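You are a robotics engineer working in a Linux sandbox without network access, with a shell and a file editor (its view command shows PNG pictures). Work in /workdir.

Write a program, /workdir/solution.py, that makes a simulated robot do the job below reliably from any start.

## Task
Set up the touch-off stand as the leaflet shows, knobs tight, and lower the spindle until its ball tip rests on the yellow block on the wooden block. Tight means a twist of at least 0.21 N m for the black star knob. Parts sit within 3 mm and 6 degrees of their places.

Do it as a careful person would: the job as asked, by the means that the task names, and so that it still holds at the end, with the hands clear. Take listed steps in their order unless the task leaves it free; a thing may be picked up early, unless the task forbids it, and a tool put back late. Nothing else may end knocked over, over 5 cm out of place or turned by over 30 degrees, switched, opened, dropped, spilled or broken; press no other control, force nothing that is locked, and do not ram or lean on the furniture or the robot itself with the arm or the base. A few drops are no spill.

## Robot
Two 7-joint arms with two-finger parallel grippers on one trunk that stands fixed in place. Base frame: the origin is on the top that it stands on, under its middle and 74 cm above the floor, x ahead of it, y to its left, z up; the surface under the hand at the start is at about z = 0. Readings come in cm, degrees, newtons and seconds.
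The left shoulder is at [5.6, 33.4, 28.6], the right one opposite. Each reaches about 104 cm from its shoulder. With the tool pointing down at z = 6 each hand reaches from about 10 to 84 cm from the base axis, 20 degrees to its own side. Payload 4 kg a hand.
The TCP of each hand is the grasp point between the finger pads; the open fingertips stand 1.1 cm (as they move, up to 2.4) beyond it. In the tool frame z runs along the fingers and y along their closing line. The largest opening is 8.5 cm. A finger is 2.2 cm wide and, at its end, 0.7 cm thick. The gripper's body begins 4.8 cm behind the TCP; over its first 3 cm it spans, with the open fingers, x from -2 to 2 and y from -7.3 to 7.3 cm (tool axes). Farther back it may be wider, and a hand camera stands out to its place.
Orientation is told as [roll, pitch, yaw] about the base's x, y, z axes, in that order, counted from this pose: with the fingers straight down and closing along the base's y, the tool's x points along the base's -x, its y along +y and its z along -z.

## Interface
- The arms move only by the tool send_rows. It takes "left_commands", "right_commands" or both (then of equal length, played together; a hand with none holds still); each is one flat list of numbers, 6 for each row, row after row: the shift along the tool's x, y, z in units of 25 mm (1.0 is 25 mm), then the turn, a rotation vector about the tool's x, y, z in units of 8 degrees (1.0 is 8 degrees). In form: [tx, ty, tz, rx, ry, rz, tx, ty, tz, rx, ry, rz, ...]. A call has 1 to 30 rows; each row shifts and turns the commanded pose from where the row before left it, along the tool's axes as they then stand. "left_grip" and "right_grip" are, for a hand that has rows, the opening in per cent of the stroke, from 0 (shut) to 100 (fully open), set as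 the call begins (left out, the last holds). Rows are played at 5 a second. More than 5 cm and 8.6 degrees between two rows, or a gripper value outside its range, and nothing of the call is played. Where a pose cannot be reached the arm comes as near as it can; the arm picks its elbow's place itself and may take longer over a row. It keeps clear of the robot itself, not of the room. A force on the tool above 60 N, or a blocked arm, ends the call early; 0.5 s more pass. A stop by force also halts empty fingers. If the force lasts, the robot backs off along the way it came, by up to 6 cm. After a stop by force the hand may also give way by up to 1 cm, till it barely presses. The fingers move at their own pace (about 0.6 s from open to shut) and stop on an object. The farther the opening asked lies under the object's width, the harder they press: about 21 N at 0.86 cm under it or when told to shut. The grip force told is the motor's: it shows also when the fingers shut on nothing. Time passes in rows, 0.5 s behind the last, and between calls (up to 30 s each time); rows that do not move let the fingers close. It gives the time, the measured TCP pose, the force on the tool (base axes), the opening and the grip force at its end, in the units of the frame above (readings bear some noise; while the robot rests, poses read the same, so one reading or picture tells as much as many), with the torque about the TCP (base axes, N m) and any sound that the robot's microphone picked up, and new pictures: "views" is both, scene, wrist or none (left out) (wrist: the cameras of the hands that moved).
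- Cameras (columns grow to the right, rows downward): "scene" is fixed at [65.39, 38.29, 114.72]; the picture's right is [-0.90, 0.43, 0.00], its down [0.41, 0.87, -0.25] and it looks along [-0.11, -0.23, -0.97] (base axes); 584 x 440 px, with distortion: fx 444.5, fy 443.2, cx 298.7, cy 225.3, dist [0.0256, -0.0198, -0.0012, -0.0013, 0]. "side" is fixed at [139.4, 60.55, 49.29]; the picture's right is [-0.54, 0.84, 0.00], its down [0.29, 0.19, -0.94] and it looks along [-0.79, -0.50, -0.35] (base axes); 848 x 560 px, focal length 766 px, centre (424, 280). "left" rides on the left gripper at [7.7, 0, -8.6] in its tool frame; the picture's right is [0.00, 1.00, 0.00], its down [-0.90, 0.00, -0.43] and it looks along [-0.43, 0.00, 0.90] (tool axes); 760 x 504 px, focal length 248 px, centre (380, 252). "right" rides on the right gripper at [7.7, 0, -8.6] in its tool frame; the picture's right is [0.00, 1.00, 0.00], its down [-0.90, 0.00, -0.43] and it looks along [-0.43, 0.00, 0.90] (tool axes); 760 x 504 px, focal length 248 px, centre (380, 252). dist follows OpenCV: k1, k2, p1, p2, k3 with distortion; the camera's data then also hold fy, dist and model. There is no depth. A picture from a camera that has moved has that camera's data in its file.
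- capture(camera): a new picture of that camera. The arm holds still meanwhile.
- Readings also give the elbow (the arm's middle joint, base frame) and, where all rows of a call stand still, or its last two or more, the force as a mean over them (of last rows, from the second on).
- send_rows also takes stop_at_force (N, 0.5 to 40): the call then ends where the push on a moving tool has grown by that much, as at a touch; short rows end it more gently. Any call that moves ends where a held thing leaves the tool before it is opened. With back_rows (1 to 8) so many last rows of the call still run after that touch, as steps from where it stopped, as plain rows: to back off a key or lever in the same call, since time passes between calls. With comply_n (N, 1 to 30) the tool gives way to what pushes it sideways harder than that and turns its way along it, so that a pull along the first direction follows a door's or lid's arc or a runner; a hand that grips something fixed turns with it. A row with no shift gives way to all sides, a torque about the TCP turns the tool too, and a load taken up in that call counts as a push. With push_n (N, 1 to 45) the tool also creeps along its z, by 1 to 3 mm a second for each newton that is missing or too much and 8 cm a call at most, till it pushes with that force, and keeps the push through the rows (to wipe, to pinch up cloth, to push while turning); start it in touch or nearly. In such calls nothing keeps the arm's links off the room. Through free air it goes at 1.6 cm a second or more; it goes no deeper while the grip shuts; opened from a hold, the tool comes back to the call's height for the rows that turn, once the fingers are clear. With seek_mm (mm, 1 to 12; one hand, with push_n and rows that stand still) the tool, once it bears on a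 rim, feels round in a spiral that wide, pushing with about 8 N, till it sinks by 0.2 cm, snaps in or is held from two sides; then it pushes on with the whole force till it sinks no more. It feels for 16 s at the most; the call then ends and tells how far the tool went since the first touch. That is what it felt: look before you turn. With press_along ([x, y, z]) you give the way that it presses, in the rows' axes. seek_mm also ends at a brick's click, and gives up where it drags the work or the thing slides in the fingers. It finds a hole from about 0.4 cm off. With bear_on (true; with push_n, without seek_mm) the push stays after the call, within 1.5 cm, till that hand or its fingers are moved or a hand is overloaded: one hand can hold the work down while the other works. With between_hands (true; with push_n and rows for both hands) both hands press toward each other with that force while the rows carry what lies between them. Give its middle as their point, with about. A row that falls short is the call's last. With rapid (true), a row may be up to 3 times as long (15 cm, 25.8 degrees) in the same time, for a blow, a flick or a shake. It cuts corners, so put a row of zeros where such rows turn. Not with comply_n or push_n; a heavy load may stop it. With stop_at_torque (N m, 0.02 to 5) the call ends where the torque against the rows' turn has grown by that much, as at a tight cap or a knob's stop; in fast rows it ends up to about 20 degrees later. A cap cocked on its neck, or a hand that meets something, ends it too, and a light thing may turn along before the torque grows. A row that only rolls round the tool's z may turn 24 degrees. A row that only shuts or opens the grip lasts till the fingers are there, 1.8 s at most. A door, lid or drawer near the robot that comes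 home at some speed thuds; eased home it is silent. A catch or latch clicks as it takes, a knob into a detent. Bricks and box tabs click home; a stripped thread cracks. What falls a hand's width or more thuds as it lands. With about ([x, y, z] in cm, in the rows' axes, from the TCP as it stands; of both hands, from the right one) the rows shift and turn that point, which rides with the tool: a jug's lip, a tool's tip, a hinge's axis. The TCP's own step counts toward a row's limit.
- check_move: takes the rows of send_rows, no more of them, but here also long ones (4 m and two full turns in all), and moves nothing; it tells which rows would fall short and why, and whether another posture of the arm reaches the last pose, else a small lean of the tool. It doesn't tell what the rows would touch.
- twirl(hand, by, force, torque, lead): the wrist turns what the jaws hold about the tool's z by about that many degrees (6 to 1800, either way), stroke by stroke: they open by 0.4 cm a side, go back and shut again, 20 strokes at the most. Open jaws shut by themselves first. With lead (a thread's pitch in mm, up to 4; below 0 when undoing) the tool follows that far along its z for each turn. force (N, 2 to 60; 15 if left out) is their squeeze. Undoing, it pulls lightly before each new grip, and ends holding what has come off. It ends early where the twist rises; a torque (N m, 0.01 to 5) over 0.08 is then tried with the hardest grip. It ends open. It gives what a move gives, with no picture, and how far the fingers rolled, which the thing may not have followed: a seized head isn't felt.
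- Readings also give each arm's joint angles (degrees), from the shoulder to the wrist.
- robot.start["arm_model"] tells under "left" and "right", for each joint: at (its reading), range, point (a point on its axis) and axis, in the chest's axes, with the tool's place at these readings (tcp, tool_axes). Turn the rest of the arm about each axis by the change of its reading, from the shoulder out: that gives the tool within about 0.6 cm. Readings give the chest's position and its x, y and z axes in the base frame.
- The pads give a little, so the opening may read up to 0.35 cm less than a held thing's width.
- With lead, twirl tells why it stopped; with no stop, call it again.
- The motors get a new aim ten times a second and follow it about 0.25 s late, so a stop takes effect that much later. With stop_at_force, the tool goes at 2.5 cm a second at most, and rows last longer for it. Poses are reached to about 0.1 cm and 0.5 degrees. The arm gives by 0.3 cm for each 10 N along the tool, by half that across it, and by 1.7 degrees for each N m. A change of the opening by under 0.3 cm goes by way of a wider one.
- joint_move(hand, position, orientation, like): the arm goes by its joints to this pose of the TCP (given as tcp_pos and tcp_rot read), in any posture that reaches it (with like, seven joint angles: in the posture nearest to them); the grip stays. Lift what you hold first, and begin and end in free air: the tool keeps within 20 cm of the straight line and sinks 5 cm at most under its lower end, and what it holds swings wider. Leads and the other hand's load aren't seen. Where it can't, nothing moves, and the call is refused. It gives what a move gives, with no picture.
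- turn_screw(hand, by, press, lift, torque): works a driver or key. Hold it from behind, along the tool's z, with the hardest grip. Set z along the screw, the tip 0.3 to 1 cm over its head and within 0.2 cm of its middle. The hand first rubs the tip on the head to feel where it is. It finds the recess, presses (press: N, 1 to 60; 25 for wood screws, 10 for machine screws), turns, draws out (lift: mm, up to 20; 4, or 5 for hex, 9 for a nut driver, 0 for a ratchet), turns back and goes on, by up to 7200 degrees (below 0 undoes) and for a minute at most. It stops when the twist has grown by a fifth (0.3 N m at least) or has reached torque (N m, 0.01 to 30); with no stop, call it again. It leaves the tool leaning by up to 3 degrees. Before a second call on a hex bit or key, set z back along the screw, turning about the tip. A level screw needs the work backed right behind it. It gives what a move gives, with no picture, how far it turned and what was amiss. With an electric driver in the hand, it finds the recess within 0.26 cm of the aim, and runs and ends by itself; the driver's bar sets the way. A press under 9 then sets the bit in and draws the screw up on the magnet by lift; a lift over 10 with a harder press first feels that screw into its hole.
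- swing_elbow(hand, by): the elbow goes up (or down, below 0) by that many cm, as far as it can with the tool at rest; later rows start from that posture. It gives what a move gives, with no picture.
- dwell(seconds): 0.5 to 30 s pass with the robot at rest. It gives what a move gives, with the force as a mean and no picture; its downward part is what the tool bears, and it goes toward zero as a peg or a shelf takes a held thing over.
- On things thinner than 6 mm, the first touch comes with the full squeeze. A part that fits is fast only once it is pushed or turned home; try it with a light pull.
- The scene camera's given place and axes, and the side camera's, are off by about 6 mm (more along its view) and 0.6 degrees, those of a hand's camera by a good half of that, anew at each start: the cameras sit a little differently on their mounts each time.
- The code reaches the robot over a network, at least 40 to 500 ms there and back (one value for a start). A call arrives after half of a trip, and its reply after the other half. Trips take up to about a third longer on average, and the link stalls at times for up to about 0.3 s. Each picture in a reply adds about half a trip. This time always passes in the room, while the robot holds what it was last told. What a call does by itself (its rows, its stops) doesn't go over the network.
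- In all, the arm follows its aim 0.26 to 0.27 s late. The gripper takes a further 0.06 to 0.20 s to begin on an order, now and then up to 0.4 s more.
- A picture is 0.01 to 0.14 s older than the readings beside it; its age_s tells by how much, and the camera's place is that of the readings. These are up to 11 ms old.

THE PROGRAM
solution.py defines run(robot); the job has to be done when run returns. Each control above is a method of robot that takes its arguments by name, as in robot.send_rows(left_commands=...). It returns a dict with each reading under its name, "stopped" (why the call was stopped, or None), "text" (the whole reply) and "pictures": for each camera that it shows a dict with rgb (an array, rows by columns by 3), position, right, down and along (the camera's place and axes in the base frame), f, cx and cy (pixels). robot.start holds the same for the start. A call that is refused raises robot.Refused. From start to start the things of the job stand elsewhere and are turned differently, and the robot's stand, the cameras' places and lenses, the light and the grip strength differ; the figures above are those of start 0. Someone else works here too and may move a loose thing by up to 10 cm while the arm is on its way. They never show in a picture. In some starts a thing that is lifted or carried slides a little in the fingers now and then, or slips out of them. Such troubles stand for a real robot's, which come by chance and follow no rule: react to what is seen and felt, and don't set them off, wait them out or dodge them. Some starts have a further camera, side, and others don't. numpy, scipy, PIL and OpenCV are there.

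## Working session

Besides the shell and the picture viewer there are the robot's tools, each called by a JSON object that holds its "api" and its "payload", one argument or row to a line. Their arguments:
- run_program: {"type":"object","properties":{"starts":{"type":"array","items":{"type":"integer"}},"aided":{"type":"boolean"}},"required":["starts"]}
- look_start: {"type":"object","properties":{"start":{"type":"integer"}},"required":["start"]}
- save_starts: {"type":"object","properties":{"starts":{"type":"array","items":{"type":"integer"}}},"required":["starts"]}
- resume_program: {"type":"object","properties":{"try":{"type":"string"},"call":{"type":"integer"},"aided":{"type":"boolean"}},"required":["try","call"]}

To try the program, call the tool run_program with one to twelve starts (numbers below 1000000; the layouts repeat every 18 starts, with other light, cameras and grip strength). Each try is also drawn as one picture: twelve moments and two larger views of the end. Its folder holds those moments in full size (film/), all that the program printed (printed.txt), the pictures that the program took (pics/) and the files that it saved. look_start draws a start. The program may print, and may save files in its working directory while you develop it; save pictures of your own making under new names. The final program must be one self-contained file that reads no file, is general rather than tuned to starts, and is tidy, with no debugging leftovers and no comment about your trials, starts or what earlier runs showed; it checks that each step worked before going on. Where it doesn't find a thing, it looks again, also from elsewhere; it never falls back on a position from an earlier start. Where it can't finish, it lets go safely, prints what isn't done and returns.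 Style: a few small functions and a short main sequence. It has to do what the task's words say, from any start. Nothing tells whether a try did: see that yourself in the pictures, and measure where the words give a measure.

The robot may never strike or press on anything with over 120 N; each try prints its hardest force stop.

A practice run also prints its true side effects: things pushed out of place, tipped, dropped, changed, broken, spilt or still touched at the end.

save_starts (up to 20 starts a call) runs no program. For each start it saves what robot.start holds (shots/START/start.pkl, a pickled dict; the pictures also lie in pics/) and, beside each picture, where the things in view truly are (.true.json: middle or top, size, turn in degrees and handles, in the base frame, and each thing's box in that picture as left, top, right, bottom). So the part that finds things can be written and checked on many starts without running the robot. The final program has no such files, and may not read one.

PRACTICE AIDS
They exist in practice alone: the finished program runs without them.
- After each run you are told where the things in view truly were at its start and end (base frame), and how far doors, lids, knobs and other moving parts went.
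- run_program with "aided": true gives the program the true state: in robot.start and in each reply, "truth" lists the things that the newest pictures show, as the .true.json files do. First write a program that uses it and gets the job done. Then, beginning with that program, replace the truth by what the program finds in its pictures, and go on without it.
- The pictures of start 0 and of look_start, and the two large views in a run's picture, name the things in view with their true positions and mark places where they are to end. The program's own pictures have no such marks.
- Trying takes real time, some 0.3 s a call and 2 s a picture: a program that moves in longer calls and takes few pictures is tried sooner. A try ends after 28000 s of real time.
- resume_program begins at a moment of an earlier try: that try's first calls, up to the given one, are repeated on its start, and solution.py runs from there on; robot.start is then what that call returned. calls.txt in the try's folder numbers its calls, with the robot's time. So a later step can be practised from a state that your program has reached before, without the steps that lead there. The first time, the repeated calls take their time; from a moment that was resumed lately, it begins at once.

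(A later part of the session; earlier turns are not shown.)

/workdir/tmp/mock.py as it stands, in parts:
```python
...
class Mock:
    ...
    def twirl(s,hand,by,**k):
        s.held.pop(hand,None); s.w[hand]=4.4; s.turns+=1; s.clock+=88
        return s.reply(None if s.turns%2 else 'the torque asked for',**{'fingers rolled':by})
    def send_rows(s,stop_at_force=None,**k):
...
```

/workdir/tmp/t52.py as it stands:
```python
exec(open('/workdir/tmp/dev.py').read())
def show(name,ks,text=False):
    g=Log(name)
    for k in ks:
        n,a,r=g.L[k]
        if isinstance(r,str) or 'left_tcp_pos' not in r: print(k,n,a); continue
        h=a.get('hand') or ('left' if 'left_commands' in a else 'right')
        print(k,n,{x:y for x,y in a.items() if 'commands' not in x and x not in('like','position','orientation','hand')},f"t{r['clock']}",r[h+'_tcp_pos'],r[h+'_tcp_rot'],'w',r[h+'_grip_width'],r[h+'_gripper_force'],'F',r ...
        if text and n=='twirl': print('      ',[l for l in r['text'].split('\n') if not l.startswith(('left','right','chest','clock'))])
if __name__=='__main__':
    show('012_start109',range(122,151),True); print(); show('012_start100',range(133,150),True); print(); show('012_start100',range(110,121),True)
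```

```bash
cd /workdir; grep -n "knob" -B3 -A8 runs/012_start100/printed.txt | cut -c1-260 | sed -n 1,90p; cat tmp/mock.py
```

```text
6-  [21 t44/101]     wooden block 
7-  [21 t44/101]     yellow block 
8-  [21 t44/101]     bridge 
9:  [21 t44/101]     first knob 
10:  [21 t44/101]     second knob 
11-  [21 t44/101]     bushing 
12-  [21 t44/101]     spindle 
13-  [25 t68/120] recognise wooden block merit 0.79 shown 1.00 moved [-0.07 -0.1  -0.  ] tilt 0
14-  [25 t68/120] study wooden block [66.36 24.26  2.05] 
15-  [32 t83/133] picked wooden block left tilt 8 width 5.4 off [-0.01  0.   -0.05 -0.   -0.1   0.  ]
16-  [35 t86/139] gauge 0.57 0.64 0.66 0.79 0.77 slid [-0.11  0.    0.04] ry 0.2 
17-      stop 39 send_rows stopped in row 6 (left hand): the force on the tool changed by as much [49.9, 9.43, 6.61] [-0.1, 0.3, -2.3] [0.02, 0.04, 0.0] []
18-  [39 t97/152] lowered True off [-0.02 -0.03  1.03  0.3  -0.21  0.1 ] tool tilt 7
--
42-  [95 t250/330] gauge 0.73 0.80 0.79 0.87 0.85 slid [ 0. -0. -0.] ry -0.4 
43-  [99 t276/368] seated? bridge True 0.83 [ 0.17 -0.01 -0.1  -0.22  0.1  -0.24] 
44-  [99 t276/368] == installed bridge True cpu 26
45:  [103 t281/376] recognise first knob merit 0.67 shown 1.00 moved [-0.01  0.16 -0.  ] tilt 0
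46:  [103 t281/376] study first knob [26.56  1.97  1.15] 
47:  [110 t298/392] picked first knob left tilt 0 width 3.05 off [-0.01  0.    0.01  0.    0.1   0.  ]
48-  [112 t301/398] gauge 0.52 0.64 0.43 0.66 0.52 slid [-0.  0.  0.] ry -0.0 
49-      stop 116 send_rows stopped in row 8 (left hand): the force on the tool changed by as much [58.8, 9.55, 17.14] [0.6, 0.5, 0.2] [0.02, 0.0, 0.02] []
50-  [116 t310/408] lowered True off [ 0.05 -0.02 -0.01 -0.1  -0.1   0.  ] tool tilt 0
51-      twirl 117 850.0 6 None [58.8, 9.49, 16.96] [5.6, 49.5, -41.0, 67.1, 32.0, 74.9, 160.7] []
52-      twirl 118 720.0 5 None [58.79, 9.49, 16.77] [4.4, 50.3, -43.7, 67.5, 34.1, 75.0, 159.9] []
53-      twirl 119 578.0 6 the twist at the wrist rose to the torque asked for [58.84, 9.47, 16.56] [24.9, 43.8, 1.2, 67.4, 0.0, 69.8, -12.4] []
54:  [121 t502/596] == installed first knob True cpu 29
55:  [127 t515/610] recognise second knob merit 0.80 shown 1.00 moved [-0.15 -0.78  0.  ] tilt 0
56:  [127 t515/610] study second knob [9.77 7.77 1.15] 
57:  [134 t530/625] picked second knob right tilt 0 width 2.94 off [-0.04  0.    0.08  0.    0.1   0.  ]
58-  [136 t533/628] gauge 0.53 0.70 0.59 0.69 0.61 slid [-0.  0.  0.] ry 0.0 
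59-      stop 140 send_rows stopped in row 7 (right hand): the force on the tool changed by as muc [41.16, 9.47, 17.09] [-2.0, 1.8, -3.4] [-0.14, -0.11, -0.01] []
60-  [140 t542/633] lowered True off [-0.01  0.    0.01  0.4  -0.1  -0.1 ] tool tilt 0
61-      twirl 141 190.0 2 the grip shut on nothing [41.18, 9.4, 17.45] [49.4, 38.7, -0.9, 75.8, 0.1, 65.1, -14.7] []
62-      twirl 142 0.0 0 the jaws are shut, and hold nothing [41.18, 9.4, 17.45] [49.4, 38.7, -0.9, 75.8, 0.1, 65.1, -14.7] []
63:the knob did not screw down
64:  [147 t574/652] recognise second knob merit 0.78 shown 0.91 moved [ 2.41  2.18 -0.47] tilt 90
65:  [147 t574/652] study second knob [43.61 11.67 14.84] 
66:the second knob needs another grip
67:  [152 t588/661] recognise second knob merit 0.75 shown 1.00 moved [ 0.17 -0.12  0.  ] tilt 90
68:  [152 t588/661] study second knob [43.77 11.54 14.84] 
69:  [159 t604/669] picked second knob left tilt 30 width 3.19 off [ 0.08  0.   -0.01  0.   -0.1   0.  ]
70-  [161 t614/676] gauge 0.59 0.65 0.45 0.67 0.62 slid [-0.08  0.    0.05] ry -1.4 
71-      stop 165 send_rows stopped in row 8 (left hand): the force on the tool changed by as much [74.57, 22.18, 2.53] [-1.8, 0.8, 0.9] [-0.02, 0.03, -0.01] []
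72-  [165 t622/681] lowered True off [ 0.11  0.17 -0.22 -0.24 -0.05  0.44] tool tilt 61
73-  [167 t627/683] laid down
74:  [171 t637/689] recognise second knob merit 0.70 shown 1.00 moved [-0.1   0.08  0.22] tilt 0
75:  [171 t637/689] study second knob [75.75 21.93  1.15] 
76:  [178 t652/696] picked second knob left tilt 0 width 3.2 off [0.03 0.   0.02 0.   0.   0.  ]
77-  [181 t657/700] gauge 0.47 0.60 0.52 0.62 0.51 slid [-0.  0.  0.] ry 0.0 
78-      stop 185 send_rows stopped in row 8 (left hand): the force on the tool changed by as much [41.22, 9.53, 17.13] [-0.3, 0.2, 0.4] [-0.01, -0.01, 0.03] []
79-  [185 t665/705] lowered True off [ 0.09 -0.02 -0.01  0.1  -0.1   0.  ] tool tilt 0
80-      twirl 186 880.0 6 None [41.21, 9.5, 16.96] [-8.0, 43.5, -69.2, 101.4, 43.9, 67.4, 175.4] []
81-      twirl 187 720.0 5 None [41.2, 9.47, 16.68] [-7.4, 43.5, -68.7, 101.5, 44.2, 67.3, 175.3] []
82-      twirl 188 552.0 6 the twist at the wrist rose to the torque asked for [41.2, 9.51, 16.51] [17.4, 27.4, -23.9, 101.9, 14.3, 54.6, 33.6] []
83:  [190 t859/820] == installed second knob True cpu 38
84-  [195 t871/831] recognise bushing merit 0.87 shown 1.00 moved [-0.03 -0.02 -0.  ] tilt 0
85-  [195 t871/831] study bushing [18.05 11.63  1.55] 
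86-  [202 t886/843] picked bushing right tilt 0 width 5.02 off [ 0.06  0.    0.01  0.   -0.    0.  ]
87-  [205 t890/849] gauge 0.71 0.77 0.77 0.78 0.78 slid [0.   0.   0.01] ry -1.3 
88-      stop 209 send_rows stopped in row 8 (right hand): the force on the tool changed by as muc [50.03, 9.57, 16.79] [-0.6, -0.6, -0.7] [0.0, 0.04, 0.04] []
89-  [209 t898/858] lowered True off [-0.05 -0.09  1.34 -0.1   0.41  0.17] tool tilt 2
90-  [210 t898/859] gauge 0.77 0.81 0.80 0.81 0.81 slid [0. 0. 0.] ry -0.0 
91-the bushing did not come home
exec(open('/workdir/tmp/dev.py').read())
import copy
VERBOSE='-v' in sys.argv
class Mock:
    class Refused(Exception): pass
    def __init__(s,i):
        s.start=start(i); s.world=true_room(Still(i),i); s.clock=0; s.hops=0; s.pics=0; s.turns=0; s.gap=9
        s.q={a.side:a.joints for a in s.world.arms}; s.T={a.side:a.pose for a in s.world.arms}; s.w={'left':8.5,'right':8.5}; s.held={}
        s.A={a.side:a for a in s.world.arms}
    def reply(s,stopped=None,**k):
        r=dict(stopped=stopped,**k)
        for h,a in s.A.items():
            r[h+'_tcp_pos']=s.T[h][:3,3]; r[h+'_joint angles']=s.q[h]*a.signs; r[h+'_grip_width']=s.w[h]
            with warnings.catch_warnings(action='ignore'): r[h+'_tcp_rot']=Rotation.from_matrix((s.T[h]@DOWN)[:3,:3]).as_euler('xyz',degrees=True)
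        return r
    def place(s,h,T):
        s.T[h]=T
        if h in s.held: p,rel=s.held[h]; p.pose=T@rel
    def joint_move(s,hand,position,orientation,like):
        q=np.array(like)*s.A[hand].signs; dt=abs(q-s.q[hand]).max()/20+.9; s.clock+=dt; s.hops+=1
        s.q[hand]=q; s.place(hand,s.A[hand].chain(q)[2])
        if VERBOSE: print('      hop',hand,q.round().astype(int),s.T[hand][:3,3].round(),'%.0fs'%dt)
        return s.reply()
    def twirl(s,hand,by,**k):
        s.held.pop(hand,None); s.w[hand]=4.4; s.turns+=1; s.clock+=88
        return s.reply(None if s.turns%2 else 'the torque asked for',**{'fingers rolled':by})
    def send_rows(s,stop_at_force=None,**k):
        h='left' if 'left_commands' in k else 'right'; rows=np.reshape(k[h+'_commands'],(-1,6))*[2.5,2.5,2.5,8,8,8]
        assert len(rows)<=30 and norm(rows[:,:3],axis=1).max()<5 and norm(rows[:,3:],axis=1).max()<8.6
        s.clock+=.7+max(len(rows)*.2,norm(rows[:,:3],axis=1).sum()/2.5*bool(stop_at_force))
        if h+'_grip' in k:
            s.w_before=s.w[h]; s.w[h]=k[h+"_grip"]*.085
            if s.w[h]>0:
                p=s.held.pop(h,[None])[0]
                if p and apply(p.pose,p.shape.points)[:,2].min()>3 and norm((p.pose-s.world.stand.pose@p.seat)[:3,3])>1: p.pose=shift(z=-apply(p.pose,p.shape.points)[:,2].min())@p.pose
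            elif s.w_before>0:
                best=0
                for p in s.world.parts:
                    if norm(p.middle()-s.T[h][:3,3])>12: continue
                    rel=inv(p.pose)@s.T[h]
                    for w in np.arange(s.w_before,max(1,best),-.05):
                        hit=[p.shape.distance(apply(rel,grid(np.linspace(-1.05,1.05,9),[k*w/2],fingertip(w)-np.arange(0.03,3.7,.2)))).min()<0 for k in BOTH]
                        if any(hit):
                            s.w[h]=best=w; s.held[h]=p,inv(rel)
                            if VERBOSE: print('      contact',p.name,w)
                            break
        if not rows.any(): return s.reply()
        for row in rows:
            T=s.T[h]@motion(row); qs=s.A[h].postures(T); ok=~np.isnan(qs).any(1)
            if not ok.any(): print('      SHORT',h,T[:3,3],s.q[h]); return s.reply()
            s.q[h]=qs[ok][abs(qs[ok]-s.q[h]).max(1).argmin()]; down=T[2,3]<s.T[h][2,3]; s.place(h,T)
            if h in s.held and down:
                p=s.held[h][0]; S=s.world.stand.pose@p.seat; low=apply(p.pose,p.shape.points)[:,2].min()
                floor=S[2,3]+p.fall if norm((p.pose-S)[:2,3])<.3 and p.pose[2,2]>.99 else 0
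                if low<floor: s.place(h,shift(z=floor-low)@T); return s.reply('force')
            b=s.world.parts[2]
            if s.w[h]==0:
                tip=(T@shift(z=fingertip(0)))[:3,3]; d=tip[:2]-b.middle()[:2]
                if tip[2]<1.7 and 1<norm(d)<2.2: b.pose=shift(*(d-unit(d)))@b.pose
                elif not down and abs(row[:3]@T[2,:3])<.05 and h not in s.held:
                    for p in s.world.loose():
                        if p is b and norm(d)<2.2: continue
                        way=unit(T[:3,:3]@row[:3])*[1,1,0]
                        for _ in range(30):
                            if p.shape.distance(apply(inv(p.pose),tip[None]+[0,0,.3]))[0]>.7: break
                            p.pose=shift(*.1*way)@p.pose
                        if (abs(apply(inv(s.world.stand.pose)@p.pose,p.shape.points))[:,:2]>[13.5,6]).any(1).all(): p.pose=shift(z=-apply(p.pose,p.shape.points)[:,2].min())@p.pose
        return s.reply()
def view(room,camera,picture=None,depth=0): room.robot.pics+=picture is None
Room.view=view
def study(room,part,view):
    t=room.robot.world.parts[room.parts.index(part)]; near=norm(t.middle()-part.middle())<3; part.pose=t.pose.copy()
    for p in room.loose(): p.pose=room.robot.world.parts[room.parts.index(p)].pose.copy()
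    if not near: raise Trouble('moved')
def find(room,things,views,least=0):
    for p,t in zip(room.parts,room.robot.world.parts):
        if p.pose is None: p.pose=t.pose.copy()
def gauge(room,arm): room.robot.pics+=1
def shows_seated(room,part,view):
    t=room.robot.world.parts[room.parts.index(part)]; return norm((t.pose-room.stand.pose@part.seat)[:3,3])<1
def find_stand(room,pictures):
    w=room.robot.world; room.stand.pose,room.leaflet.pose,room.table,room.wall=w.stand.pose,w.leaflet.pose,w.table,w.wall; return [None]*3
def measure_leaflet(*a): pass
def calibrate(room,arm):
    x, y, _ = room.stand.pose[:3, 3] - arm.shoulder
    yaws = np.degrees(np.arctan2(y, x)) + 180 - np.copysign(90, arm.joints[6]) * np.array([1, 0, -1])
    points = apply(room.stand.pose, grid((-9, 0, 9), [0], [0]))
    views = [look(room, [arm], point, 22, (yaw - 10, yaw, yaw + 10)) for point, yaw in zip(points, yaws)]
    arm.calibrated=True; return views
def traced(name):
    f=globals()[name]
    def g(room,*a):
        if name=='pick': T=a[0].chain(a[3])[2]; print(f"    pick {a[1].name} {a[0].side} tilt {tilt(-T[2,2]):.0f} t={room.robot.clock:.0f}")
        elif name=='insert': print(f"    insert tilt {tilt(-a[0].pose[2,2]):.0f}",a[0].joints.round().astype(int))
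        else: print('   ',name)
        r=f(room,*a)
        if name in ('drag','shove'): print('     ->',room.robot.world.parts[room.parts.index(a[0])].middle())
        return r
    globals()[name]=g
for n in ('lay_down','drag','shove','make_reachable','search')+('pick','insert')*(VERBOSE or '-p' in sys.argv): traced(n)
_ch=cheapest; _cg=choose_grip; _C=[]
def cheapest(*a): r=_ch(*a); _C.append(r[0]); return r
def choose_grip(room,part,aim,spare):
    _C.clear(); t0=time.process_time(); r=_cg(room,part,aim,spare)
    if '-c' in sys.argv: print('       grip',part.name,aim.__name__,spare,np.array(_C),'%.0fs'%(time.process_time()-t0))
    return r
if __name__=='__main__':
  for i in [int(a) for a in sys.argv[1:] if a[0]!='-']:
    m=Mock(i); t0=time.process_time(); print('start',i); run(m); print(f'  clock {m.clock:.0f} hops {m.hops} pics {m.pics} cpu {time.process_time()-t0:.0f}',flush=True)
```

```bash
cd /workdir; export OMP_NUM_THREADS=1 OPENBLAS_NUM_THREADS=1; python3 tmp/t52.py | cut -c1-330; sed -n 125,135p runs/012_start109/calls.txt | cut -c1-200; sed -n 136,145p runs/012_start100/calls.txt | cut -c1-200; cat tmp/dev.py
```

```text
122 send_rows {'stop_at_force': 8} t281.0 [16.67, 4.33, 2.95] [0.0, 0.0, 117.2] w 4.93 0.1 F [0.4, 1.1, -0.1] M [0.04, -0.02, 0.0] 
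123 send_rows {'left_grip': 0.0} t282.8 [16.67, 4.33, 2.95] [0.0, 0.0, 117.2] w 2.99 33.3 F [-0.1, -0.5, -0.8] M [-0.05, -0.01, -0.01] 
124 send_rows {'stop_at_force': 15} t286.6 [16.73, 4.27, 11.19] [0.0, 0.0, 117.2] w 2.99 32.9 F [-0.3, -0.8, -0.7] M [0.0, 0.02, -0.01] 
125 joint_move {} t290.4 [58.84, 9.54, 25.03] [0.1, 0.1, 105.1] w 2.99 33.2 F [0.3, -0.2, 0.0] M [-0.01, 0.0, 0.0] 
126 capture {'camera': 'left'}
127 send_rows {'stop_at_force': 6} t293.5 [58.7, 9.53, 20.1] [0.1, 0.0, 105.1] w 2.99 33.3 F [0.0, -0.4, 0.0] M [0.0, -0.04, 0.0] 
128 send_rows {'stop_at_force': 6} t294.9 [58.82, 9.49, 19.05] [0.0, 0.1, 105.1] w 2.99 33.1 F [0.4, 0.3, -0.5] M [0.0, -0.03, -0.02] 
129 send_rows {'stop_at_force': 6} t296.3 [58.81, 9.59, 18.55] [0.0, 0.1, 105.1] w 2.99 32.5 F [-0.1, 0.3, -0.2] M [-0.02, -0.06, 0.02] 
130 send_rows {'stop_at_force': 6} t298.3 [58.78, 9.56, 17.11] [0.1, -0.3, 105.2] w 2.96 32.7 F [0.1, -1.5, -3.7] M [0.13, -0.08, -0.01] stopped in row 7 (left hand): the force on the tool changed 
131 twirl {'by': 1080, 'lead': 1.25, 'torque': 0.3, 'force': 20} t319.6 [58.73, 9.8, 18.21] [0.4, -0.2, 155.2] w 0.0 24.0 F [0.4, 0.2, 0.3] M [0.0, -0.01, 0.02] the grip shut on nothing
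       ['fingers rolled: 130.0', 'strokes: 2', 'stopped: the grip shut on nothing']
132 twirl {'by': -220.0, 'lead': -1.25, 'force': 20} t321.7 [58.73, 9.8, 18.21] [0.4, -0.2, 155.2] w 0.0 23.8 F [-0.8, -0.6, -0.6] M [0.0, 0.03, 0.0] the jaws are shut, and hold nothing
       ['fingers rolled: 0.0', 'strokes: 0', 'stopped: the jaws are shut, and hold nothing']
133 send_rows {'left_grip': 57.64705882352942} t322.9 [58.74, 9.79, 18.24] [0.4, -0.1, 155.2] w 4.96 0.0 F [0.5, 0.0, 0.3] M [0.0, 0.0, 0.01] 
134 send_rows {'stop_at_force': 15} t326.2 [58.54, 9.74, 25.05] [0.4, -0.1, 155.2] w 4.96 0.2 F [0.1, 1.0, -0.2] M [0.0, 0.07, 0.03] 
135 joint_move {} t327.6 [58.83, 9.52, 25.1] [0.0, -0.4, 150.3] w 4.96 0.0 F [0.5, -0.2, -0.1] M [0.0, -0.03, -0.01] 
136 send_rows {'left_grip': 100.0} t328.8 [58.82, 9.52, 25.14] [0.0, -0.4, 150.3] w 8.51 0.0 F [0.6, 0.1, 0.3] M [-0.01, -0.01, 0.0] 
137 capture {'camera': 'left'}
138 send_rows {'left_grip': 57.64705882352942} t331.3 [58.82, 9.52, 25.13] [0.0, -0.4, 150.3] w 4.89 0.0 F [-0.7, -0.3, 0.5] M [0.02, 0.01, 0.0] 
139 send_rows {'stop_at_force': 8} t332.2 [58.78, 9.59, 24.49] [-0.3, -0.2, 147.3] w 4.89 0.0 F [-0.2, -1.3, -0.9] M [0.0, 0.03, -0.01] 
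140 send_rows {'stop_at_force': 8} t335.7 [58.98, 9.49, 17.85] [0.0, 0.2, 147.3] w 4.89 0.0 F [-0.2, -1.1, -0.5] M [0.02, 0.0, -0.01] 
141 send_rows {'stop_at_force': 8} t337.1 [58.92, 9.42, 17.04] [0.0, 0.2, 147.3] w 4.89 0.0 F [1.0, 0.0, 0.2] M [0.01, -0.02, -0.02] 
142 send_rows {'stop_at_force': 8} t338.7 [58.76, 9.58, 16.37] [0.0, 0.2, 147.3] w 4.89 0.0 F [0.2, 0.1, 0.4] M [-0.01, 0.0, 0.02] 
143 send_rows {'left_grip': 0.0} t339.9 [58.79, 9.57, 16.37] [0.1, -0.3, 147.3] w 3.21 32.5 F [0.1, -0.4, 0.5] M [0.0, 0.0, 0.03] 
144 send_rows {'stop_at_force': 15} t340.9 [58.78, 9.54, 16.72] [0.2, -0.3, 147.3] w 3.21 32.6 F [-1.1, 0.2, 0.1] M [-0.01, -0.01, -0.05] stopped in row 1 (left hand): the force on the tool changed 
145 joint_move {} t342.4 [58.82, 9.53, 16.77] [1.6, -5.4, 134.8] w 3.24 32.5 F [21.5, -9.5, -26.8] M [0.03, -0.49, 0.07] 
146 capture {'camera': 'left'}
147 send_rows {'stop_at_force': 6} t343.8 [58.82, 9.54, 16.78] [1.5, -5.4, 134.7] w 3.24 33.3 F [-0.1, -0.5, 0.4] M [0.0, -0.21, -0.06] stopped in row 2 (left hand): the arm was blocked; the comma
148 twirl {'by': 1080, 'lead': 1.25, 'torque': 0.3, 'force': 20} t409.9 [58.93, 9.44, 16.34] [0.3, 5.7, -25.3] w 4.75 0.1 F [0.3, 0.2, -0.6] M [-0.03, 0.02, 0.0] 
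       ['stops so far: 1', 'fingers rolled: 880.0', 'strokes: 6']
149 twirl {'by': 1080, 'lead': 1.25, 'torque': 0.3, 'force': 20} t465.3 [58.88, 9.45, 16.14] [5.2, 2.2, 36.4] w 4.75 0.1 F [0.2, -0.2, 1.2] M [-0.01, 0.0, 0.01] the twist at the wrist rose to the torque asked for
       ['stops so far: 1', 'fingers rolled: 501.0', 'strokes: 5', 'stopped: the twist at the wrist rose to the torque asked for']
150 twirl {'by': -1471.0, 'lead': -1.25, 'force': 20} t538.1 [58.89, 9.46, 16.35] [-0.6, 5.7, -22.7] w 4.4 0.0 F [-0.4, -0.3, -0.4] M [-0.03, 0.0, -0.02] 
       ['stops so far: 1', 'fingers rolled: -841.0', 'strokes: 6']

133 send_rows {'right_grip': 0.0} t526.5 [9.75, 7.73, 2.93] [0.1, 0.1, -134.3] w 2.94 29.7 F [0.0, 0.3, 0.1] M [0.0, 0.0, 0.0] 
134 send_rows {'stop_at_force': 15} t530.4 [9.74, 7.73, 10.96] [0.1, 0.1, -134.3] w 2.94 29.8 F [0.9, 0.0, -0.3] M [0.02, -0.01, 0.03] 
135 joint_move {} t533.2 [41.16, 9.49, 25.1] [0.0, 0.1, -134.7] w 2.94 29.7 F [-0.2, 0.5, 0.0] M [0.02, -0.02, 0.0] 
136 capture {'camera': 'right'}
137 send_rows {'stop_at_force': 6} t536.6 [41.1, 9.46, 19.88] [0.0, 0.0, -134.8] w 2.94 29.5 F [-0.1, -0.5, -0.5] M [0.01, -0.03, 0.01] 
138 send_rows {'stop_at_force': 6} t538.0 [41.2, 9.43, 19.13] [0.0, 0.1, -134.8] w 2.94 30.5 F [-0.3, 0.4, -1.0] M [0.0, -0.04, 0.03] 
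139 send_rows {'stop_at_force': 6} t539.7 [40.95, 9.46, 18.46] [0.0, 0.1, -134.7] w 2.94 29.6 F [0.5, 0.4, -1.1] M [-0.01, 0.0, 0.0] 
140 send_rows {'stop_at_force': 6} t541.8 [41.16, 9.47, 17.09] [0.4, 0.0, -134.8] w 2.98 29.3 F [-2.0, 1.8, -3.4] M [-0.14, -0.11, -0.01] stopped in row 7 (right hand): the force on the tool changed
141 twirl {'by': 1080, 'lead': 1.25, 'torque': 0.3, 'force': 20} t563.9 [41.18, 9.4, 17.45] [-0.6, 0.2, -144.6] w 0.0 24.3 F [-0.6, 0.0, 1.2] M [0.04, 0.03, 0.02] the grip shut on nothing
       ['fingers rolled: 190.0', 'strokes: 2', 'stopped: the grip shut on nothing']
142 twirl {'by': -280.0, 'lead': -1.25, 'force': 20} t566.0 [41.18, 9.4, 17.45] [-0.6, 0.2, -144.6] w 0.0 24.4 F [-0.2, -0.9, 0.1] M [0.0, -0.01, -0.03] the jaws are shut, and hold nothing
       ['fingers rolled: 0.0', 'strokes: 0', 'stopped: the jaws are shut, and hold nothing']
143 send_rows {'right_grip': 57.64705882352942} t567.3 [41.18, 9.4, 17.45] [-0.6, 0.2, -144.6] w 4.89 0.0 F [-0.1, 0.3, -0.2] M [0.01, -0.01, -0.03] 
144 send_rows {'stop_at_force': 15} t571.0 [41.31, 9.39, 25.11] [-0.6, 0.3, -144.6] w 4.89 0.1 F [-0.8, -0.7, 0.4] M [-0.02, 0.0, -0.01] 
145 joint_move {} t572.6 [41.18, 9.46, 25.19] [0.5, 0.0, -149.9] w 4.89 0.1 F [-0.4, 0.6, 0.5] M [-0.01, -0.04, 0.02] 
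146 send_rows {'right_grip': 100.0} t573.9 [41.2, 9.45, 25.14] [0.4, -0.1, -149.8] w 8.47 0.0 F [-0.1, 0.0, -0.3] M [0.03, 0.01, -0.01] 
147 capture {'camera': 'right'}
148 joint_move {} t580.0 [42.26, -24.47, 53.15] [-7.9, 6.1, 172.4] w 8.47 0.0 F [-0.8, 0.6, 1.3] M [0.0, 0.0, 0.05] 
149 joint_move {} t581.5 [34.31, -27.0, 64.75] [-10.1, 25.1, 169.6] w 8.47 0.0 F [0.5, 0.0, -0.1] M [-0.01, 0.01, -0.01] 

110 send_rows {'stop_at_force': 15} t297.8 [26.44, 2.03, 11.05] [-0.4, 0.1, 117.9] w 3.05 30.0 F [-0.3, 1.0, -1.1] M [0.02, -0.01, -0.01] 
111 joint_move {} t301.2 [58.8, 9.53, 25.07] [0.2, 0.1, 105.2] w 3.05 30.0 F [-0.4, -0.6, -1.0] M [0.02, 0.0, 0.0] 
112 capture {'camera': 'left'}
113 send_rows {'stop_at_force': 6} t304.5 [58.83, 9.46, 20.2] [0.2, 0.1, 105.2] w 3.05 29.9 F [-0.5, -0.2, 0.6] M [0.01, 0.0, 0.0] 
114 send_rows {'stop_at_force': 6} t306.0 [58.72, 9.52, 19.02] [0.2, 0.1, 105.2] w 3.05 29.5 F [-0.1, 0.2, 0.0] M [-0.02, 0.02, -0.02] 
115 send_rows {'stop_at_force': 6} t307.5 [58.88, 9.54, 18.54] [0.2, 0.0, 105.2] w 3.05 29.5 F [0.0, -1.0, -0.4] M [-0.01, 0.0, 0.03] 
116 send_rows {'stop_at_force': 6} t309.8 [58.8, 9.55, 17.14] [0.1, 0.0, 105.2] w 3.01 29.3 F [0.6, 0.5, 0.2] M [0.02, 0.0, 0.02] stopped in row 8 (left hand): the force on the tool changed 
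117 twirl {'by': 1080, 'lead': 1.25, 'torque': 0.3, 'force': 20} t371.4 [58.8, 9.49, 16.96] [1.0, 0.5, -25.5] w 4.4 0.0 F [0.0, 0.1, -0.2] M [0.02, 0.0, -0.01] 
       ['fingers rolled: 850.0', 'strokes: 6']
118 twirl {'by': 1080, 'lead': 1.25, 'torque': 0.3, 'force': 20} t431.5 [58.79, 9.49, 16.77] [0.8, 0.3, -26.0] w 4.4 0.0 F [-0.4, 0.5, -0.4] M [0.01, -0.01, 0.01] 
       ['fingers rolled: 720.0', 'strokes: 5']
119 twirl {'by': 1080, 'lead': 1.25, 'torque': 0.3, 'force': 20} t496.9 [58.84, 9.47, 16.56] [-1.0, -0.9, 168.4] w 4.44 0.1 F [0.2, 0.2, 0.7] M [0.01, 0.01, -0.02] the twist at the wrist rose to the torque asked for
       ['fingers rolled: 578.0', 'strokes: 6', 'stopped: the twist at the wrist rose to the torque asked for']
120 send_rows {'left_grip': 57.64705882352942} t498.0 [58.84, 9.47, 16.56] [-1.0, -0.9, 168.4] w 4.91 0.0 F [0.4, -0.4, 0.8] M [0.0, 0.02, -0.02] 
125 290.4 s joint_move
126 290.5 s capture
127 293.5 s send_rows
128 294.9 s send_rows
129 296.3 s send_rows
130 298.3 s send_rows
131 319.6 s twirl
132 321.7 s twirl
133 322.9 s send_rows
134 326.2 s send_rows
135 327.6 s joint_move
136 533.4 s capture
137 536.6 s send_rows
138 538.0 s send_rows
139 539.7 s send_rows
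140 541.8 s send_rows
141 563.9 s twirl
142 566.0 s twirl
143 567.3 s send_rows
144 571.0 s send_rows
145 572.6 s joint_move
import pickle,json,glob,sys,time
for f in sorted(glob.glob('/workdir/src/[a-z]_*.py')): exec(compile(open(f).read(),f,'exec'))
np.set_printoptions(precision=2,suppress=True,linewidth=170)
SHAPES={'wood':WOOD,'yellow':YELLOW,'bridge':BRIDGE,'bushing':BUSHING,'knob':KNOB,'spindle':SPINDLE,'leaflet':LEAFLET}
def key(t):
    for k in SHAPES:
        if k in t['name']: return k
def true_pose(t):
    k=key(t); sh=SHAPES[k]
    if k=='leaflet': return shift(*t['centre'][:2])@turn('z',t['yaw'])@shift(y=-2.18,z=13.47)@turn('x',60)
    if k=='spindle': return shift(*t['centre'])@turn('z',t['yaw']-90)@turn('y',t['tilt'])@shift(z=-6.4)
    return shift(*t['centre'])@turn('z',t['yaw'])@turn('x',t['tilt'])@shift(z=-t['size'][2]/2)
def truth(i):
    d={}
    for f in glob.glob(f'/workdir/shots/{i}/pics/*.true.json'):
        for t in json.load(open(f))['things']: d[(t['name'],tuple(t['centre']))]=t
    return [d[k] for k in sorted(d)]
def start(i): return pickle.load(open(f'/workdir/shots/{i}/start.pkl','rb'))
STARTS=list(range(36))+[44,62]
def draw(im,v,sh,T,col=(0,255,0),k=1):
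    E=sh.edges((inv(T)@v.pose)[:3,3])
    for p in v.project(apply(T,E[:,:3])): cv2.circle(im,tuple(((p+.5)*k).astype(int)),0 if k<3 else 1,col,-1)

STANDS={0:(50,9.6,180),17:(40,9.5,180),3:(60,-9.53,0),5:(50,-9.55,0),9:(25.4,5,-90),11:(25.4,-14.6,-90),13:(25.4,10,-90),14:(25.5,-4.8,-90)}
for a,bs in {0:(1,2,7,10,12),3:(4,6,8,16),9:(15,)}.items():
    for b in bs: STANDS[b]=STANDS[a]
def stand_pose(i):
    x,y,a=STANDS[i%18]; return shift(x,y)@turn('z',a)
class Still:
    def __init__(s,i): s.start=start(i)

def table_of(i):
    x,y,a=STANDS[i%18]
    return np.array([[-7,y-70,0],[78,y+70,0.]]) if a==-90 else np.array([[-12,-42.5,0],[120,42.5,0.]])
def true_room(robot,i):
    room=Room(robot); room.stand.pose=stand_pose(i); room.table=table_of(i); T=truth(i); k=0
    for p in room.parts+[room.leaflet]:
        tt=[t for t in T if SHAPES[key(t)] is p.shape]; t=tt[k if p.shape is KNOB else 0]; k+=p.shape is KNOB
        p.pose=true_pose(t)
        if p.shape is SPINDLE and i%18 in (0,1,14): p.pose=p.pose@shift(z=6.4)@turn('x',180)@shift(z=-6.4)
    behind=np.round(room.stand.pose[:3,1])
    room.wall=[(Shape(slab("any",0,200,10,200,1)),turn('z',np.degrees(np.arctan2(behind[1],behind[0])))@shift((room.table@behind).max()+10.5))]
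    return room

class Log:
    def __init__(s,name):
        s.dir=sorted(glob.glob(f'/workdir/runs/{name}*'),key=len)[0]; s.L=pickle.load(open(s.dir+'/log.pkl','rb')); s.i=int(s.dir.split('start')[-1])
        s.n=np.cumsum([not isinstance(r,str) for _,_,r in s.L])-1
    def reply(s,k):
        r=dict(s.L[k][2]); r['pictures']={c:{**p,'rgb':cv2.imread(s.file(k,c))[...,::-1]} for c,p in r['pictures'].items()}; return r
    def file(s,k,c):
        if not hasattr(s,'files'):
            ks=[j for j,l in enumerate(s.L) if j and not isinstance(l[2],str) and l[2]['pictures']]
            fs=sorted((f for f in glob.glob(s.dir+'/pics/*.png') if '/000_' not in f),key=lambda f:int(f.split('/')[-1].split('_')[0])); s.files=dict(zip(ks,fs))
        return s.files[k] if k else f'{s.dir}/pics/000_{c}.png'
    def readings(s,k):
        while isinstance(s.L[k][2],str) or 'left_tcp_pos' not in s.L[k][2]: k-=1
        return s.L[k][2]
    def room(s):
        s.start=s.reply(0); return true_room(s,s.i)
    def view(s,room,k):
        for a in room.arms: a.reply=s.readings(k)
        (c,p),=s.reply(k)['pictures'].items(); return room.view(c,p)
    def caps(s): return [(k,l[1]['camera']) for k,l in enumerate(s.L) if l[0]=='capture']
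def montage(ims,n,f='/workdir/tmp/a.png'):
    ims=list(ims)
    while len(ims)%n: ims.append(ims[0]*0)
    cv2.imwrite(f,np.vstack([np.hstack(ims[i:i+n]) for i in range(0,len(ims),n)])[...,::-1])
def overlay(v,items,box=None,k=1,mask=None):
    im=v.rgb.clip(0,255); im=(im*(.6+.4*(v.clear if mask is None else mask)[...,None])).astype(np.uint8); im=cv2.resize(im,None,fx=k,fy=k,interpolation=cv2.INTER_CUBIC)
    for (sh,T),col in zip(items,[(0,255,0),(255,0,0),(0,255,255)]*5): draw(im,v,sh,T,col,k)
    return im if box is None else im[box[1]*k:box[3]*k,box[0]*k:box[2]*k]
def calibrated(name,skip=0):
    g=Log(name); room=g.room(); caps=g.caps()[skip:]
    for grp in (caps[:3],caps[3:6]):
        arm=room.arms[grp[0][1]=='right']; room.stand.pose,ch=fit_mount(stand_pose(g.i),[g.view(room,k) for k,_ in grp]); arm.mount=arm.mount@ch; arm.calibrated=True
        print(name,arm.side,step_of(room.stand.pose)[[0,1,5]],step_of(ch))
    return g,room
def held_truth(g,k,arm,part):
    tt=[t for t in g.L[k][2]['truth'] if key(t) and SHAPES[key(t)] is part.shape]
    return min(tt,key=lambda t:norm(t['centre']-arm.pose[:3,3]))
```

```bash
cd /workdir; cp solution.py tmp/solution_012.py; cat > solution.py <<'E'
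import numpy as np
def run(robot):
    r=robot.start
    h=min(('left','right'),key=lambda h:r[h+'_tcp_pos'][2])
    def show(tag,r): print(tag,r['clock'],r[h+'_tcp_pos'],r[h+'_tcp_rot'],r[h+'_grip_width'],r[h+'_contact_force'],r[h+'_moment'],r['stopped'],r.get('fingers rolled'),flush=True)
    show('start',r)
    show('dwell',robot.dwell(seconds=1))
    show('push',robot.send_rows(**{h+'_commands':[0]*30},push_n=2))
    show('dwell',robot.dwell(seconds=1))
    for k in range(2):
        show('twirl',robot.twirl(hand=h,by=300,lead=1.25,torque=0.3,force=20))
    robot.capture(camera=h)
E
```

```text
(no output)
```

{"api": "resume_program", "payload": {
  "try": "012_start109",
  "call": 130
}}

```text
start 109: the program ran to its end; ended at 355 s after 6 calls; force stops 0; side effects: none; picture: runs/013_start109/film.png
truly, at the start (base frame, cm): small wooden block middle [68.0, 20.1, 2.1], turned 66.0 degrees; yellow setting block middle [83.3, 27.1, 1.2], turned -65.0 degrees; blue bridge middle [85.5, 0.1, 0.8], turned -102.0 degrees; brass guide bushing middle [20.7, -10.8, 1.6], turned -16.0 degrees; bench spindle middle [48.8, 7.2, 3.2], turned 5.0 degrees; black star knob middle [16.7, 4.3, 1.2], turned -66.0 degrees; black star knob middle [23.6, 22.7, 1.2], turned 100.0 degrees; touch-off leaflet middle [54.8, -19.5, 13.3], turned -175.0 degrees
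truly, at the end (base frame, cm): small wooden block middle [50.0, 9.5, 3.5], turned -1.0 degrees; yellow setting block middle [50.0, 9.5, 6.2], turned 0.0 degrees; blue bridge middle [50.0, 9.5, 12.6], turned 180.0 degrees; brass guide bushing middle [20.7, -10.8, 1.6], turned -16.0 degrees; bench spindle middle [51.8, 27.1, 1.8], turned 1.0 degrees; black star knob middle [58.8, 9.5, 15.1], turned 44.0 degrees; black star knob middle [23.6, 22.7, 1.2], turned 100.0 degrees; touch-off leaflet middle [54.8, -19.5, 13.3], turned -175.0 degrees
start 298.3 [58.79, 9.57, 17.13] [0.1, -0.3, 105.2] 2.96 [1.4, 0.2, -4.9] [0.05, -0.07, -0.02] stopped in row 7 (left hand): the force on the tool changed by as much as was asked; the commanded pose now lies on the row's line, as far along as the tool got None
dwell 299.8 [58.8, 9.49, 17.31] [0.2, 0.0, 104.7] 2.96 [0.5, 0.4, -0.8] [0.0, -0.01, -0.01] None None
push 301.4 [58.82, 9.53, 17.14] [0.2, 0.1, 104.7] 2.96 [-0.3, 0.1, 3.0] [-0.02, 0.04, -0.01] None None
dwell 303.0 [58.82, 9.53, 17.14] [0.2, 0.1, 104.7] 2.96 [-0.8, 1.0, 2.7] [-0.03, -0.01, -0.03] None None
twirl 324.0 [58.74, 9.5, 17.01] [0.4, 0.1, -15.4] 4.38 [0.9, 0.9, 0.0] [0.0, 0.0, 0.02] None 300.0
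twirl 354.8 [58.84, 9.52, 16.93] [0.6, 0.0, 44.6] 4.38 [-0.3, 0.4, 0.0] [-0.01, 0.02, 0.02] None 300.0
```

{"api": "resume_program", "payload": {
  "try": "012_start100",
  "call": 140
}}

```text
start 100: the program ran to its end; ended at 599 s after 6 calls; force stops 0; side effects: none; picture: runs/014_start100/film.png
truly, at the start (base frame, cm): small wooden block middle [66.4, 24.3, 2.1], turned 29.0 degrees; yellow setting block middle [80.6, 23.5, 1.2], turned -111.0 degrees; blue bridge middle [91.9, 6.7, 0.8], turned 68.0 degrees; brass guide bushing middle [18.1, 11.7, 1.6], turned -120.0 degrees; bench spindle middle [38.2, 22.5, 1.8], turned -149.0 degrees; black star knob middle [26.6, 1.9, 1.2], turned -68.0 degrees; black star knob middle [9.8, 7.8, 1.2], turned 106.0 degrees; touch-off leaflet middle [43.9, -20.6, 13.3], turned 169.0 degrees
truly, at the end (base frame, cm): small wooden block middle [49.9, 9.4, 3.5], turned 0.0 degrees; yellow setting block middle [49.9, 9.4, 6.2], turned -179.0 degrees; blue bridge middle [50.0, 9.5, 12.6], turned 0.0 degrees; brass guide bushing middle [18.1, 11.7, 1.6], turned -120.0 degrees; bench spindle middle [38.2, 22.5, 1.8], turned -149.0 degrees; black star knob middle [58.8, 9.5, 14.6], turned -72.0 degrees; black star knob middle [41.2, 9.5, 15.1], turned -135.0 degrees; touch-off leaflet middle [43.9, -20.6, 13.3], turned 169.0 degrees
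start 541.8 [41.16, 9.47, 17.09] [0.4, 0.0, -134.8] 2.98 [-1.6, 1.1, -3.5] [-0.16, -0.11, 0.02] stopped in row 7 (right hand): the force on the tool changed by as much as was asked; the commanded pose now lies on the row's line, as far along as the tool got None
dwell 543.4 [41.22, 9.44, 17.27] [0.0, 0.1, -134.7] 2.98 [-0.8, 0.2, 0.4] [0.03, 0.04, -0.02] None None
push 545.1 [41.22, 9.44, 17.12] [-0.1, 0.1, -134.7] 2.98 [-2.3, 1.0, 2.1] [-0.03, 0.07, 0.0] None None
dwell 546.8 [41.22, 9.44, 17.12] [-0.1, 0.1, -134.7] 2.98 [-1.9, 1.1, 2.0] [0.0, 0.04, 0.01] None None
twirl 568.2 [41.16, 9.41, 17.0] [-0.2, 0.1, 105.4] 4.4 [-0.2, -1.2, -0.7] [0.03, 0.01, -0.02] None 300.0
twirl 599.1 [41.19, 9.51, 16.96] [0.0, 0.7, 165.4] 4.4 [0.4, 0.8, -0.4] [0.0, 0.01, 0.0] None 300.0
```

```bash
cd /workdir; export OMP_NUM_THREADS=1 OPENBLAS_NUM_THREADS=1; cat > tmp/t55.py <<'E'
import pickle,glob,numpy as np
for f in sorted(glob.glob('/workdir/runs/*/log.pkl')):
    L=pickle.load(open(f,'rb'))
    if not L or len(L[0])!=3: continue
    for k,(n,a,r) in enumerate(L):
        if isinstance(r,dict) and r.get('stopped') and (a.get('stop_at_force')==15 or n=='joint_move') and '109' not in f:
            h=a.get('hand') or ('left' if 'left_commands' in a else 'right')
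            print(f.split('/')[-2],k,n,r[h+'_tcp_pos'],r[h+'_grip_width'],r[h+'_contact_force'],r['stopped'][:150])
E
python3 tmp/t55.py; cat > solution.py <<'E'
import numpy as np
def run(robot):
    r=robot.start
    h=min(('left','right'),key=lambda h:r[h+'_tcp_pos'][2])
    def show(tag,r): print(tag,r['clock'],r[h+'_tcp_pos'],r[h+'_tcp_rot'],r[h+'_grip_width'],r[h+'_contact_force'],r[h+'_moment'],r['stopped'],r.get('fingers rolled'),flush=True); return r
    show('start',r)
    show('push',robot.send_rows(**{h+'_commands':[0]*30},push_n=2))
    show('twirl',robot.twirl(hand=h,by=1080,lead=1.25,torque=0.3,force=20))
    show('shut',robot.send_rows(**{h+'_commands':[0]*6,h+'_grip':0}))
    show('pull',robot.send_rows(**{h+'_commands':[0,0,-.1,0,0,0]*5},stop_at_force=8))
    show('dwell',robot.dwell(seconds=1))
    for k in range(4):
        r=show('undo',robot.twirl(hand=h,by=-1080,lead=-1.25,force=20))
        if r['stopped']: break
    print(r['text'])
    show('shut',robot.send_rows(**{h+'_commands':[0]*6,h+'_grip':0}))
    show('lift',robot.send_rows(**{h+'_commands':[0,0,-.4,0,0,0]*5},stop_at_force=8))
    robot.capture(camera=h)
E
```

```text
008_start3 56 joint_move [24.75, 11.1, 24.01] 0.0 [-0.1, 1.5, 0.2] stopped (right hand): the held thing left the tool; the commanded pose is now the measured one
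008_start3 135 joint_move [92.04, -31.93, 29.53] 0.0 [0.3, 0.2, -0.2] stopped (right hand): the held thing left the tool; the commanded pose is now the measured one
010_start12 71 send_rows [87.15, 2.47, 9.82] 0.0 [0.5, -0.4, -0.6] stopped in row 4 (left hand): the held thing left the tool; the commanded pose is now the measured one
010_start12 86 joint_move [90.24, 25.14, 14.82] 0.0 [0.9, 0.4, 0.5] stopped (left hand): the held thing left the tool; the commanded pose is now the measured one
010_start12 181 send_rows [17.82, -1.78, 6.91] 0.0 [-0.3, -0.9, 0.0] stopped in row 2 (left hand): the held thing left the tool; the commanded pose is now the measured one
010_start12 217 joint_move [30.59, 16.02, 22.99] 0.0 [-0.5, -0.1, 0.4] stopped (right hand): the held thing left the tool; the commanded pose is now the measured one
010_start17 33 send_rows [47.4, -1.53, 12.05] 0.01 [0.4, -0.1, 0.3] stopped in row 4 (right hand): the held thing left the tool; the commanded pose is now the measured one
010_start17 103 joint_move [72.26, -1.9, 14.4] 0.02 [-1.2, -0.8, 0.6] stopped (left hand): the held thing left the tool; the commanded pose is now the measured one
010_start17 195 joint_move [26.19, 2.18, 21.73] 0.01 [-0.8, 0.2, -0.3] stopped (right hand): the held thing left the tool; the commanded pose is now the measured one
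010_start23 92 send_rows [93.59, -7.53, 10.73] 0.0 [0.6, 0.4, -0.5] stopped in row 4 (right hand): the held thing left the tool; the commanded pose is now the measured one
010_start23 117 joint_move [24.41, -17.18, 11.39] 0.0 [-1.0, 0.1, -1.1] stopped (left hand): the held thing left the tool; the commanded pose is now the measured one
010_start23 183 joint_move [75.69, -20.02, 17.38] 0.0 [0.3, -0.5, -0.1] stopped (right hand): the held thing left the tool; the commanded pose is now the measured one
010_start3 232 joint_move [82.57, -22.2, 29.85] 0.0 [-0.3, 1.1, -0.3] stopped (right hand): the held thing left the tool; the commanded pose is now the measured one
010_start3 249 send_rows [102.38, -26.62, 2.69] 3.56 [1.0, 0.2, -0.4] stopped in row 5 (right hand): the arm was blocked; the commanded pose is now the measured one
010_start34 92 joint_move [48.77, -3.04, 17.13] 0.0 [0.7, -1.2, -0.8] stopped (right hand): the held thing left the tool; the commanded pose is now the measured one
010_start34 193 joint_move [63.01, -13.13, 25.49] 0.01 [-0.1, -0.1, 0.0] stopped (right hand): the held thing left the tool; the commanded pose is now the measured one
011_start36 95 joint_move [65.77, 15.88, 32.08] 0.03 [-0.1, 0.4, 1.4] stopped (left hand): the held thing left the tool; the commanded pose is now the measured one
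011_start36 109 send_rows [75.45, 12.8, 8.85] 0.0 [0.6, -0.5, 1.5] stopped in row 4 (left hand): the held thing left the tool; the commanded pose is now the measured one
011_start36 165 joint_move [54.65, 24.18, 15.18] 0.0 [-0.4, -1.0, 0.7] stopped (left hand): the held thing left the tool; the commanded pose is now the measured one
011_start36 568 joint_move [66.98, 34.47, 11.6] 0.0 [0.2, -0.2, -1.1] stopped (left hand): the held thing left the tool; the commanded pose is now the measured one
011_start40 234 joint_move [25.97, -12.47, 10.53] 0.01 [-0.8, -1.4, -0.5] stopped (left hand): the held thing left the tool; the commanded pose is now the measured one
011_start40 390 joint_move [88.67, -14.87, 17.42] 0.02 [0.6, -2.5, -0.4] stopped (right hand): the held thing left the tool; the commanded pose is now the measured one
011_start42 91 joint_move [55.7, 2.83, 9.98] 0.0 [-0.2, 0.3, -0.1] stopped (right hand): the held thing left the tool; the commanded pose is now the measured one
011_start42 129 joint_move [54.89, -28.0, 16.85] 0.02 [0.6, 0.0, 0.0] stopped (left hand): the held thing left the tool; the commanded pose is now the measured one
011_start42 227 send_rows [44.62, 2.65, 7.19] 0.0 [0.7, 0.7, -0.4] stopped in row 4 (right hand): the held thing left the tool; the commanded pose is now the measured one
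011_start42 241 send_rows [44.86, 2.48, 10.26] 0.0 [0.4, -0.2, -0.1] stopped in row 4 (right hand): the held thing left the tool; the commanded pose is now the measured one
011_start42 372 joint_move [57.02, -27.06, 12.87] 0.01 [0.2, 0.0, 0.1] stopped (right hand): the held thing left the tool; the commanded pose is now the measured one
011_start42 387 send_rows [34.4, -35.66, 8.04] 0.01 [0.4, 0.2, -0.6] stopped in row 3 (right hand): the held thing left the tool; the commanded pose is now the measured one
011_start42 425 joint_move [41.83, -8.61, 16.96] 0.0 [-0.7, 0.0, -0.2] stopped (right hand): the held thing left the tool; the commanded pose is now the measured one
011_start50 590 send_rows [29.44, 13.15, 6.57] 0.01 [0.8, -0.6, 0.3] stopped in row 3 (right hand): the held thing left the tool; the commanded pose is now the measured one
012_start104 137 joint_move [45.33, -24.66, 25.66] 0.03 [0.3, 0.2, 0.1] stopped (right hand): the held thing left the tool; the commanded pose is now the measured one
012_start104 227 joint_move [56.9, 39.71, 11.06] 0.02 [0.3, 1.4, -1.3] stopped (left hand): the held thing left the tool; the commanded pose is now the measured one
012_start107 75 joint_move [64.56, -1.18, 17.2] 0.0 [-0.6, -1.9, 0.9] stopped (left hand): the held thing left the tool; the commanded pose is now the measured one
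012_start108 30 send_rows [66.13, 23.24, 11.91] 0.01 [0.4, 0.4, -0.4] stopped in row 4 (left hand): the held thing left the tool; the commanded pose is now the measured one
012_start108 83 joint_move [61.41, 11.11, 24.66] 0.02 [-0.4, -0.2, 0.6] stopped (left hand): the held thing left the tool; the commanded pose is now the measured one
012_start108 179 send_rows [26.29, 20.73, 10.08] 0.01 [0.3, -0.4, -0.4] stopped in row 4 (right hand): the held thing left the tool; the commanded pose is now the measured one
012_start108 213 send_rows [12.56, 13.02, 7.73] 0.0 [-0.3, -0.1, 0.7] stopped in row 4 (right hand): the held thing left the tool; the commanded pose is now the measured one
```

{"api": "resume_program", "payload": {
  "try": "012_start109",
  "call": 130
}}

```text
start 109: the program ran to its end; ended at 432 s after 9 calls; force stops 0; side effects: to knob0 is still touched; picture: runs/015_start109/film.png
truly, at the start (base frame, cm): small wooden block middle [68.0, 20.1, 2.1], turned 66.0 degrees; yellow setting block middle [83.3, 27.1, 1.2], turned -65.0 degrees; blue bridge middle [85.5, 0.1, 0.8], turned -102.0 degrees; brass guide bushing middle [20.7, -10.8, 1.6], turned -16.0 degrees; bench spindle middle [48.8, 7.2, 3.2], turned 5.0 degrees; black star knob middle [16.7, 4.3, 1.2], turned -66.0 degrees; black star knob middle [23.6, 22.7, 1.2], turned 100.0 degrees; touch-off leaflet middle [54.8, -19.5, 13.3], turned -175.0 degrees
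truly, at the end (base frame, cm): small wooden block middle [50.0, 9.5, 3.5], turned -1.0 degrees; yellow setting block middle [50.0, 9.5, 6.2], turned 0.0 degrees; blue bridge middle [50.0, 9.5, 12.6], turned 180.0 degrees; brass guide bushing middle [20.7, -10.8, 1.6], turned -16.0 degrees; bench spindle middle [51.8, 27.1, 1.8], turned 1.0 degrees; black star knob middle [58.9, 9.3, 20.8], turned -75.0 degrees; black star knob middle [23.6, 22.7, 1.2], turned 100.0 degrees; touch-off leaflet middle [54.8, -19.5, 13.3], turned -175.0 degrees
start 298.3 [58.79, 9.57, 17.13] [0.1, -0.3, 105.2] 2.96 [1.4, 0.2, -4.9] [0.05, -0.07, -0.02] stopped in row 7 (left hand): the force on the tool changed by as much as was asked; the commanded pose now lies on the row's line, as far along as the tool got None
push 299.9 [58.84, 9.52, 17.16] [0.2, 0.1, 104.7] 2.96 [-0.1, 0.8, 2.0] [-0.02, -0.01, -0.01] None None
twirl 361.7 [58.83, 9.47, 16.98] [0.8, 0.1, -25.1] 4.39 [-0.3, 0.6, 0.6] [0.02, 0.0, 0.0] None 850.0
shut 363.4 [58.83, 9.47, 16.99] [0.8, 0.1, -25.1] 2.98 [0.4, 0.2, 0.3] [-0.01, 0.0, 0.0] None None
pull 364.7 [58.83, 9.47, 16.99] [0.8, 0.1, -25.1] 2.98 [-1.2, 0.9, 0.9] [0.0, 0.01, 0.04] stopped in row 3 (left hand): the force on the tool changed by as much as was asked; the commanded pose now lies on the row's line, as far along as the tool got None
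dwell 366.3 [58.83, 9.47, 16.99] [0.8, 0.1, -25.1] 2.98 [0.0, 0.8, -0.9] [0.03, -0.03, 0.0] None None
undo 428.1 [58.76, 9.41, 17.76] [0.4, 0.6, -75.3] 2.98 [0.5, -0.9, -0.4] [0.04, -0.01, 0.0] it has come off its thread and is still held -850.0
clock: 428.1
left_tcp_pos: [58.76, 9.41, 17.76]
left_tcp_rot: [0.4, 0.6, -75.3]
left_contact_force: [0.5, -0.9, -0.4]
left_moment: [0.04, -0.01, 0.0]
left_grip_width: 2.98
left_gripper_force: 32.7
left_joint angles: [38.2, 43.9, 28.0, 68.8, -19.3, 71.8, -115.7]
left_elbow: [29.6, 15.44, 58.58]
right_tcp_pos: [34.32, -26.94, 64.71]
right_tcp_rot: [-18.6, 20.1, 147.5]
right_contact_force: [0.3, 0.6, -0.3]
right_moment: [-0.01, 0.01, -0.02]
right_grip_width: 8.52
right_gripper_force: 0.1
right_joint angles: [10.1, -10.1, -0.9, 55.1, -0.6, 107.9, -40.5]
right_elbow: [-1.33, -34.71, 70.17]
chest position: [-0.0, 0.0, 28.59]
chest axes: [[1.0, 0.0, 0.0], [0.0, 1.0, 0.0], [0.0, 0.0, 1.0]]
fingers rolled: -850.0
strokes: 5
stopped: it has come off its thread and is still held
shut 428.9 [58.75, 9.41, 17.75] [0.4, 0.6, -75.3] 2.98 [-0.1, -0.1, 0.3] [0.01, -0.02, -0.02] None None
lift 431.4 [58.87, 9.27, 22.78] [0.4, 0.6, -75.3] 2.98 [-0.7, -0.2, 0.8] [0.05, -0.01, -0.06] None None
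```

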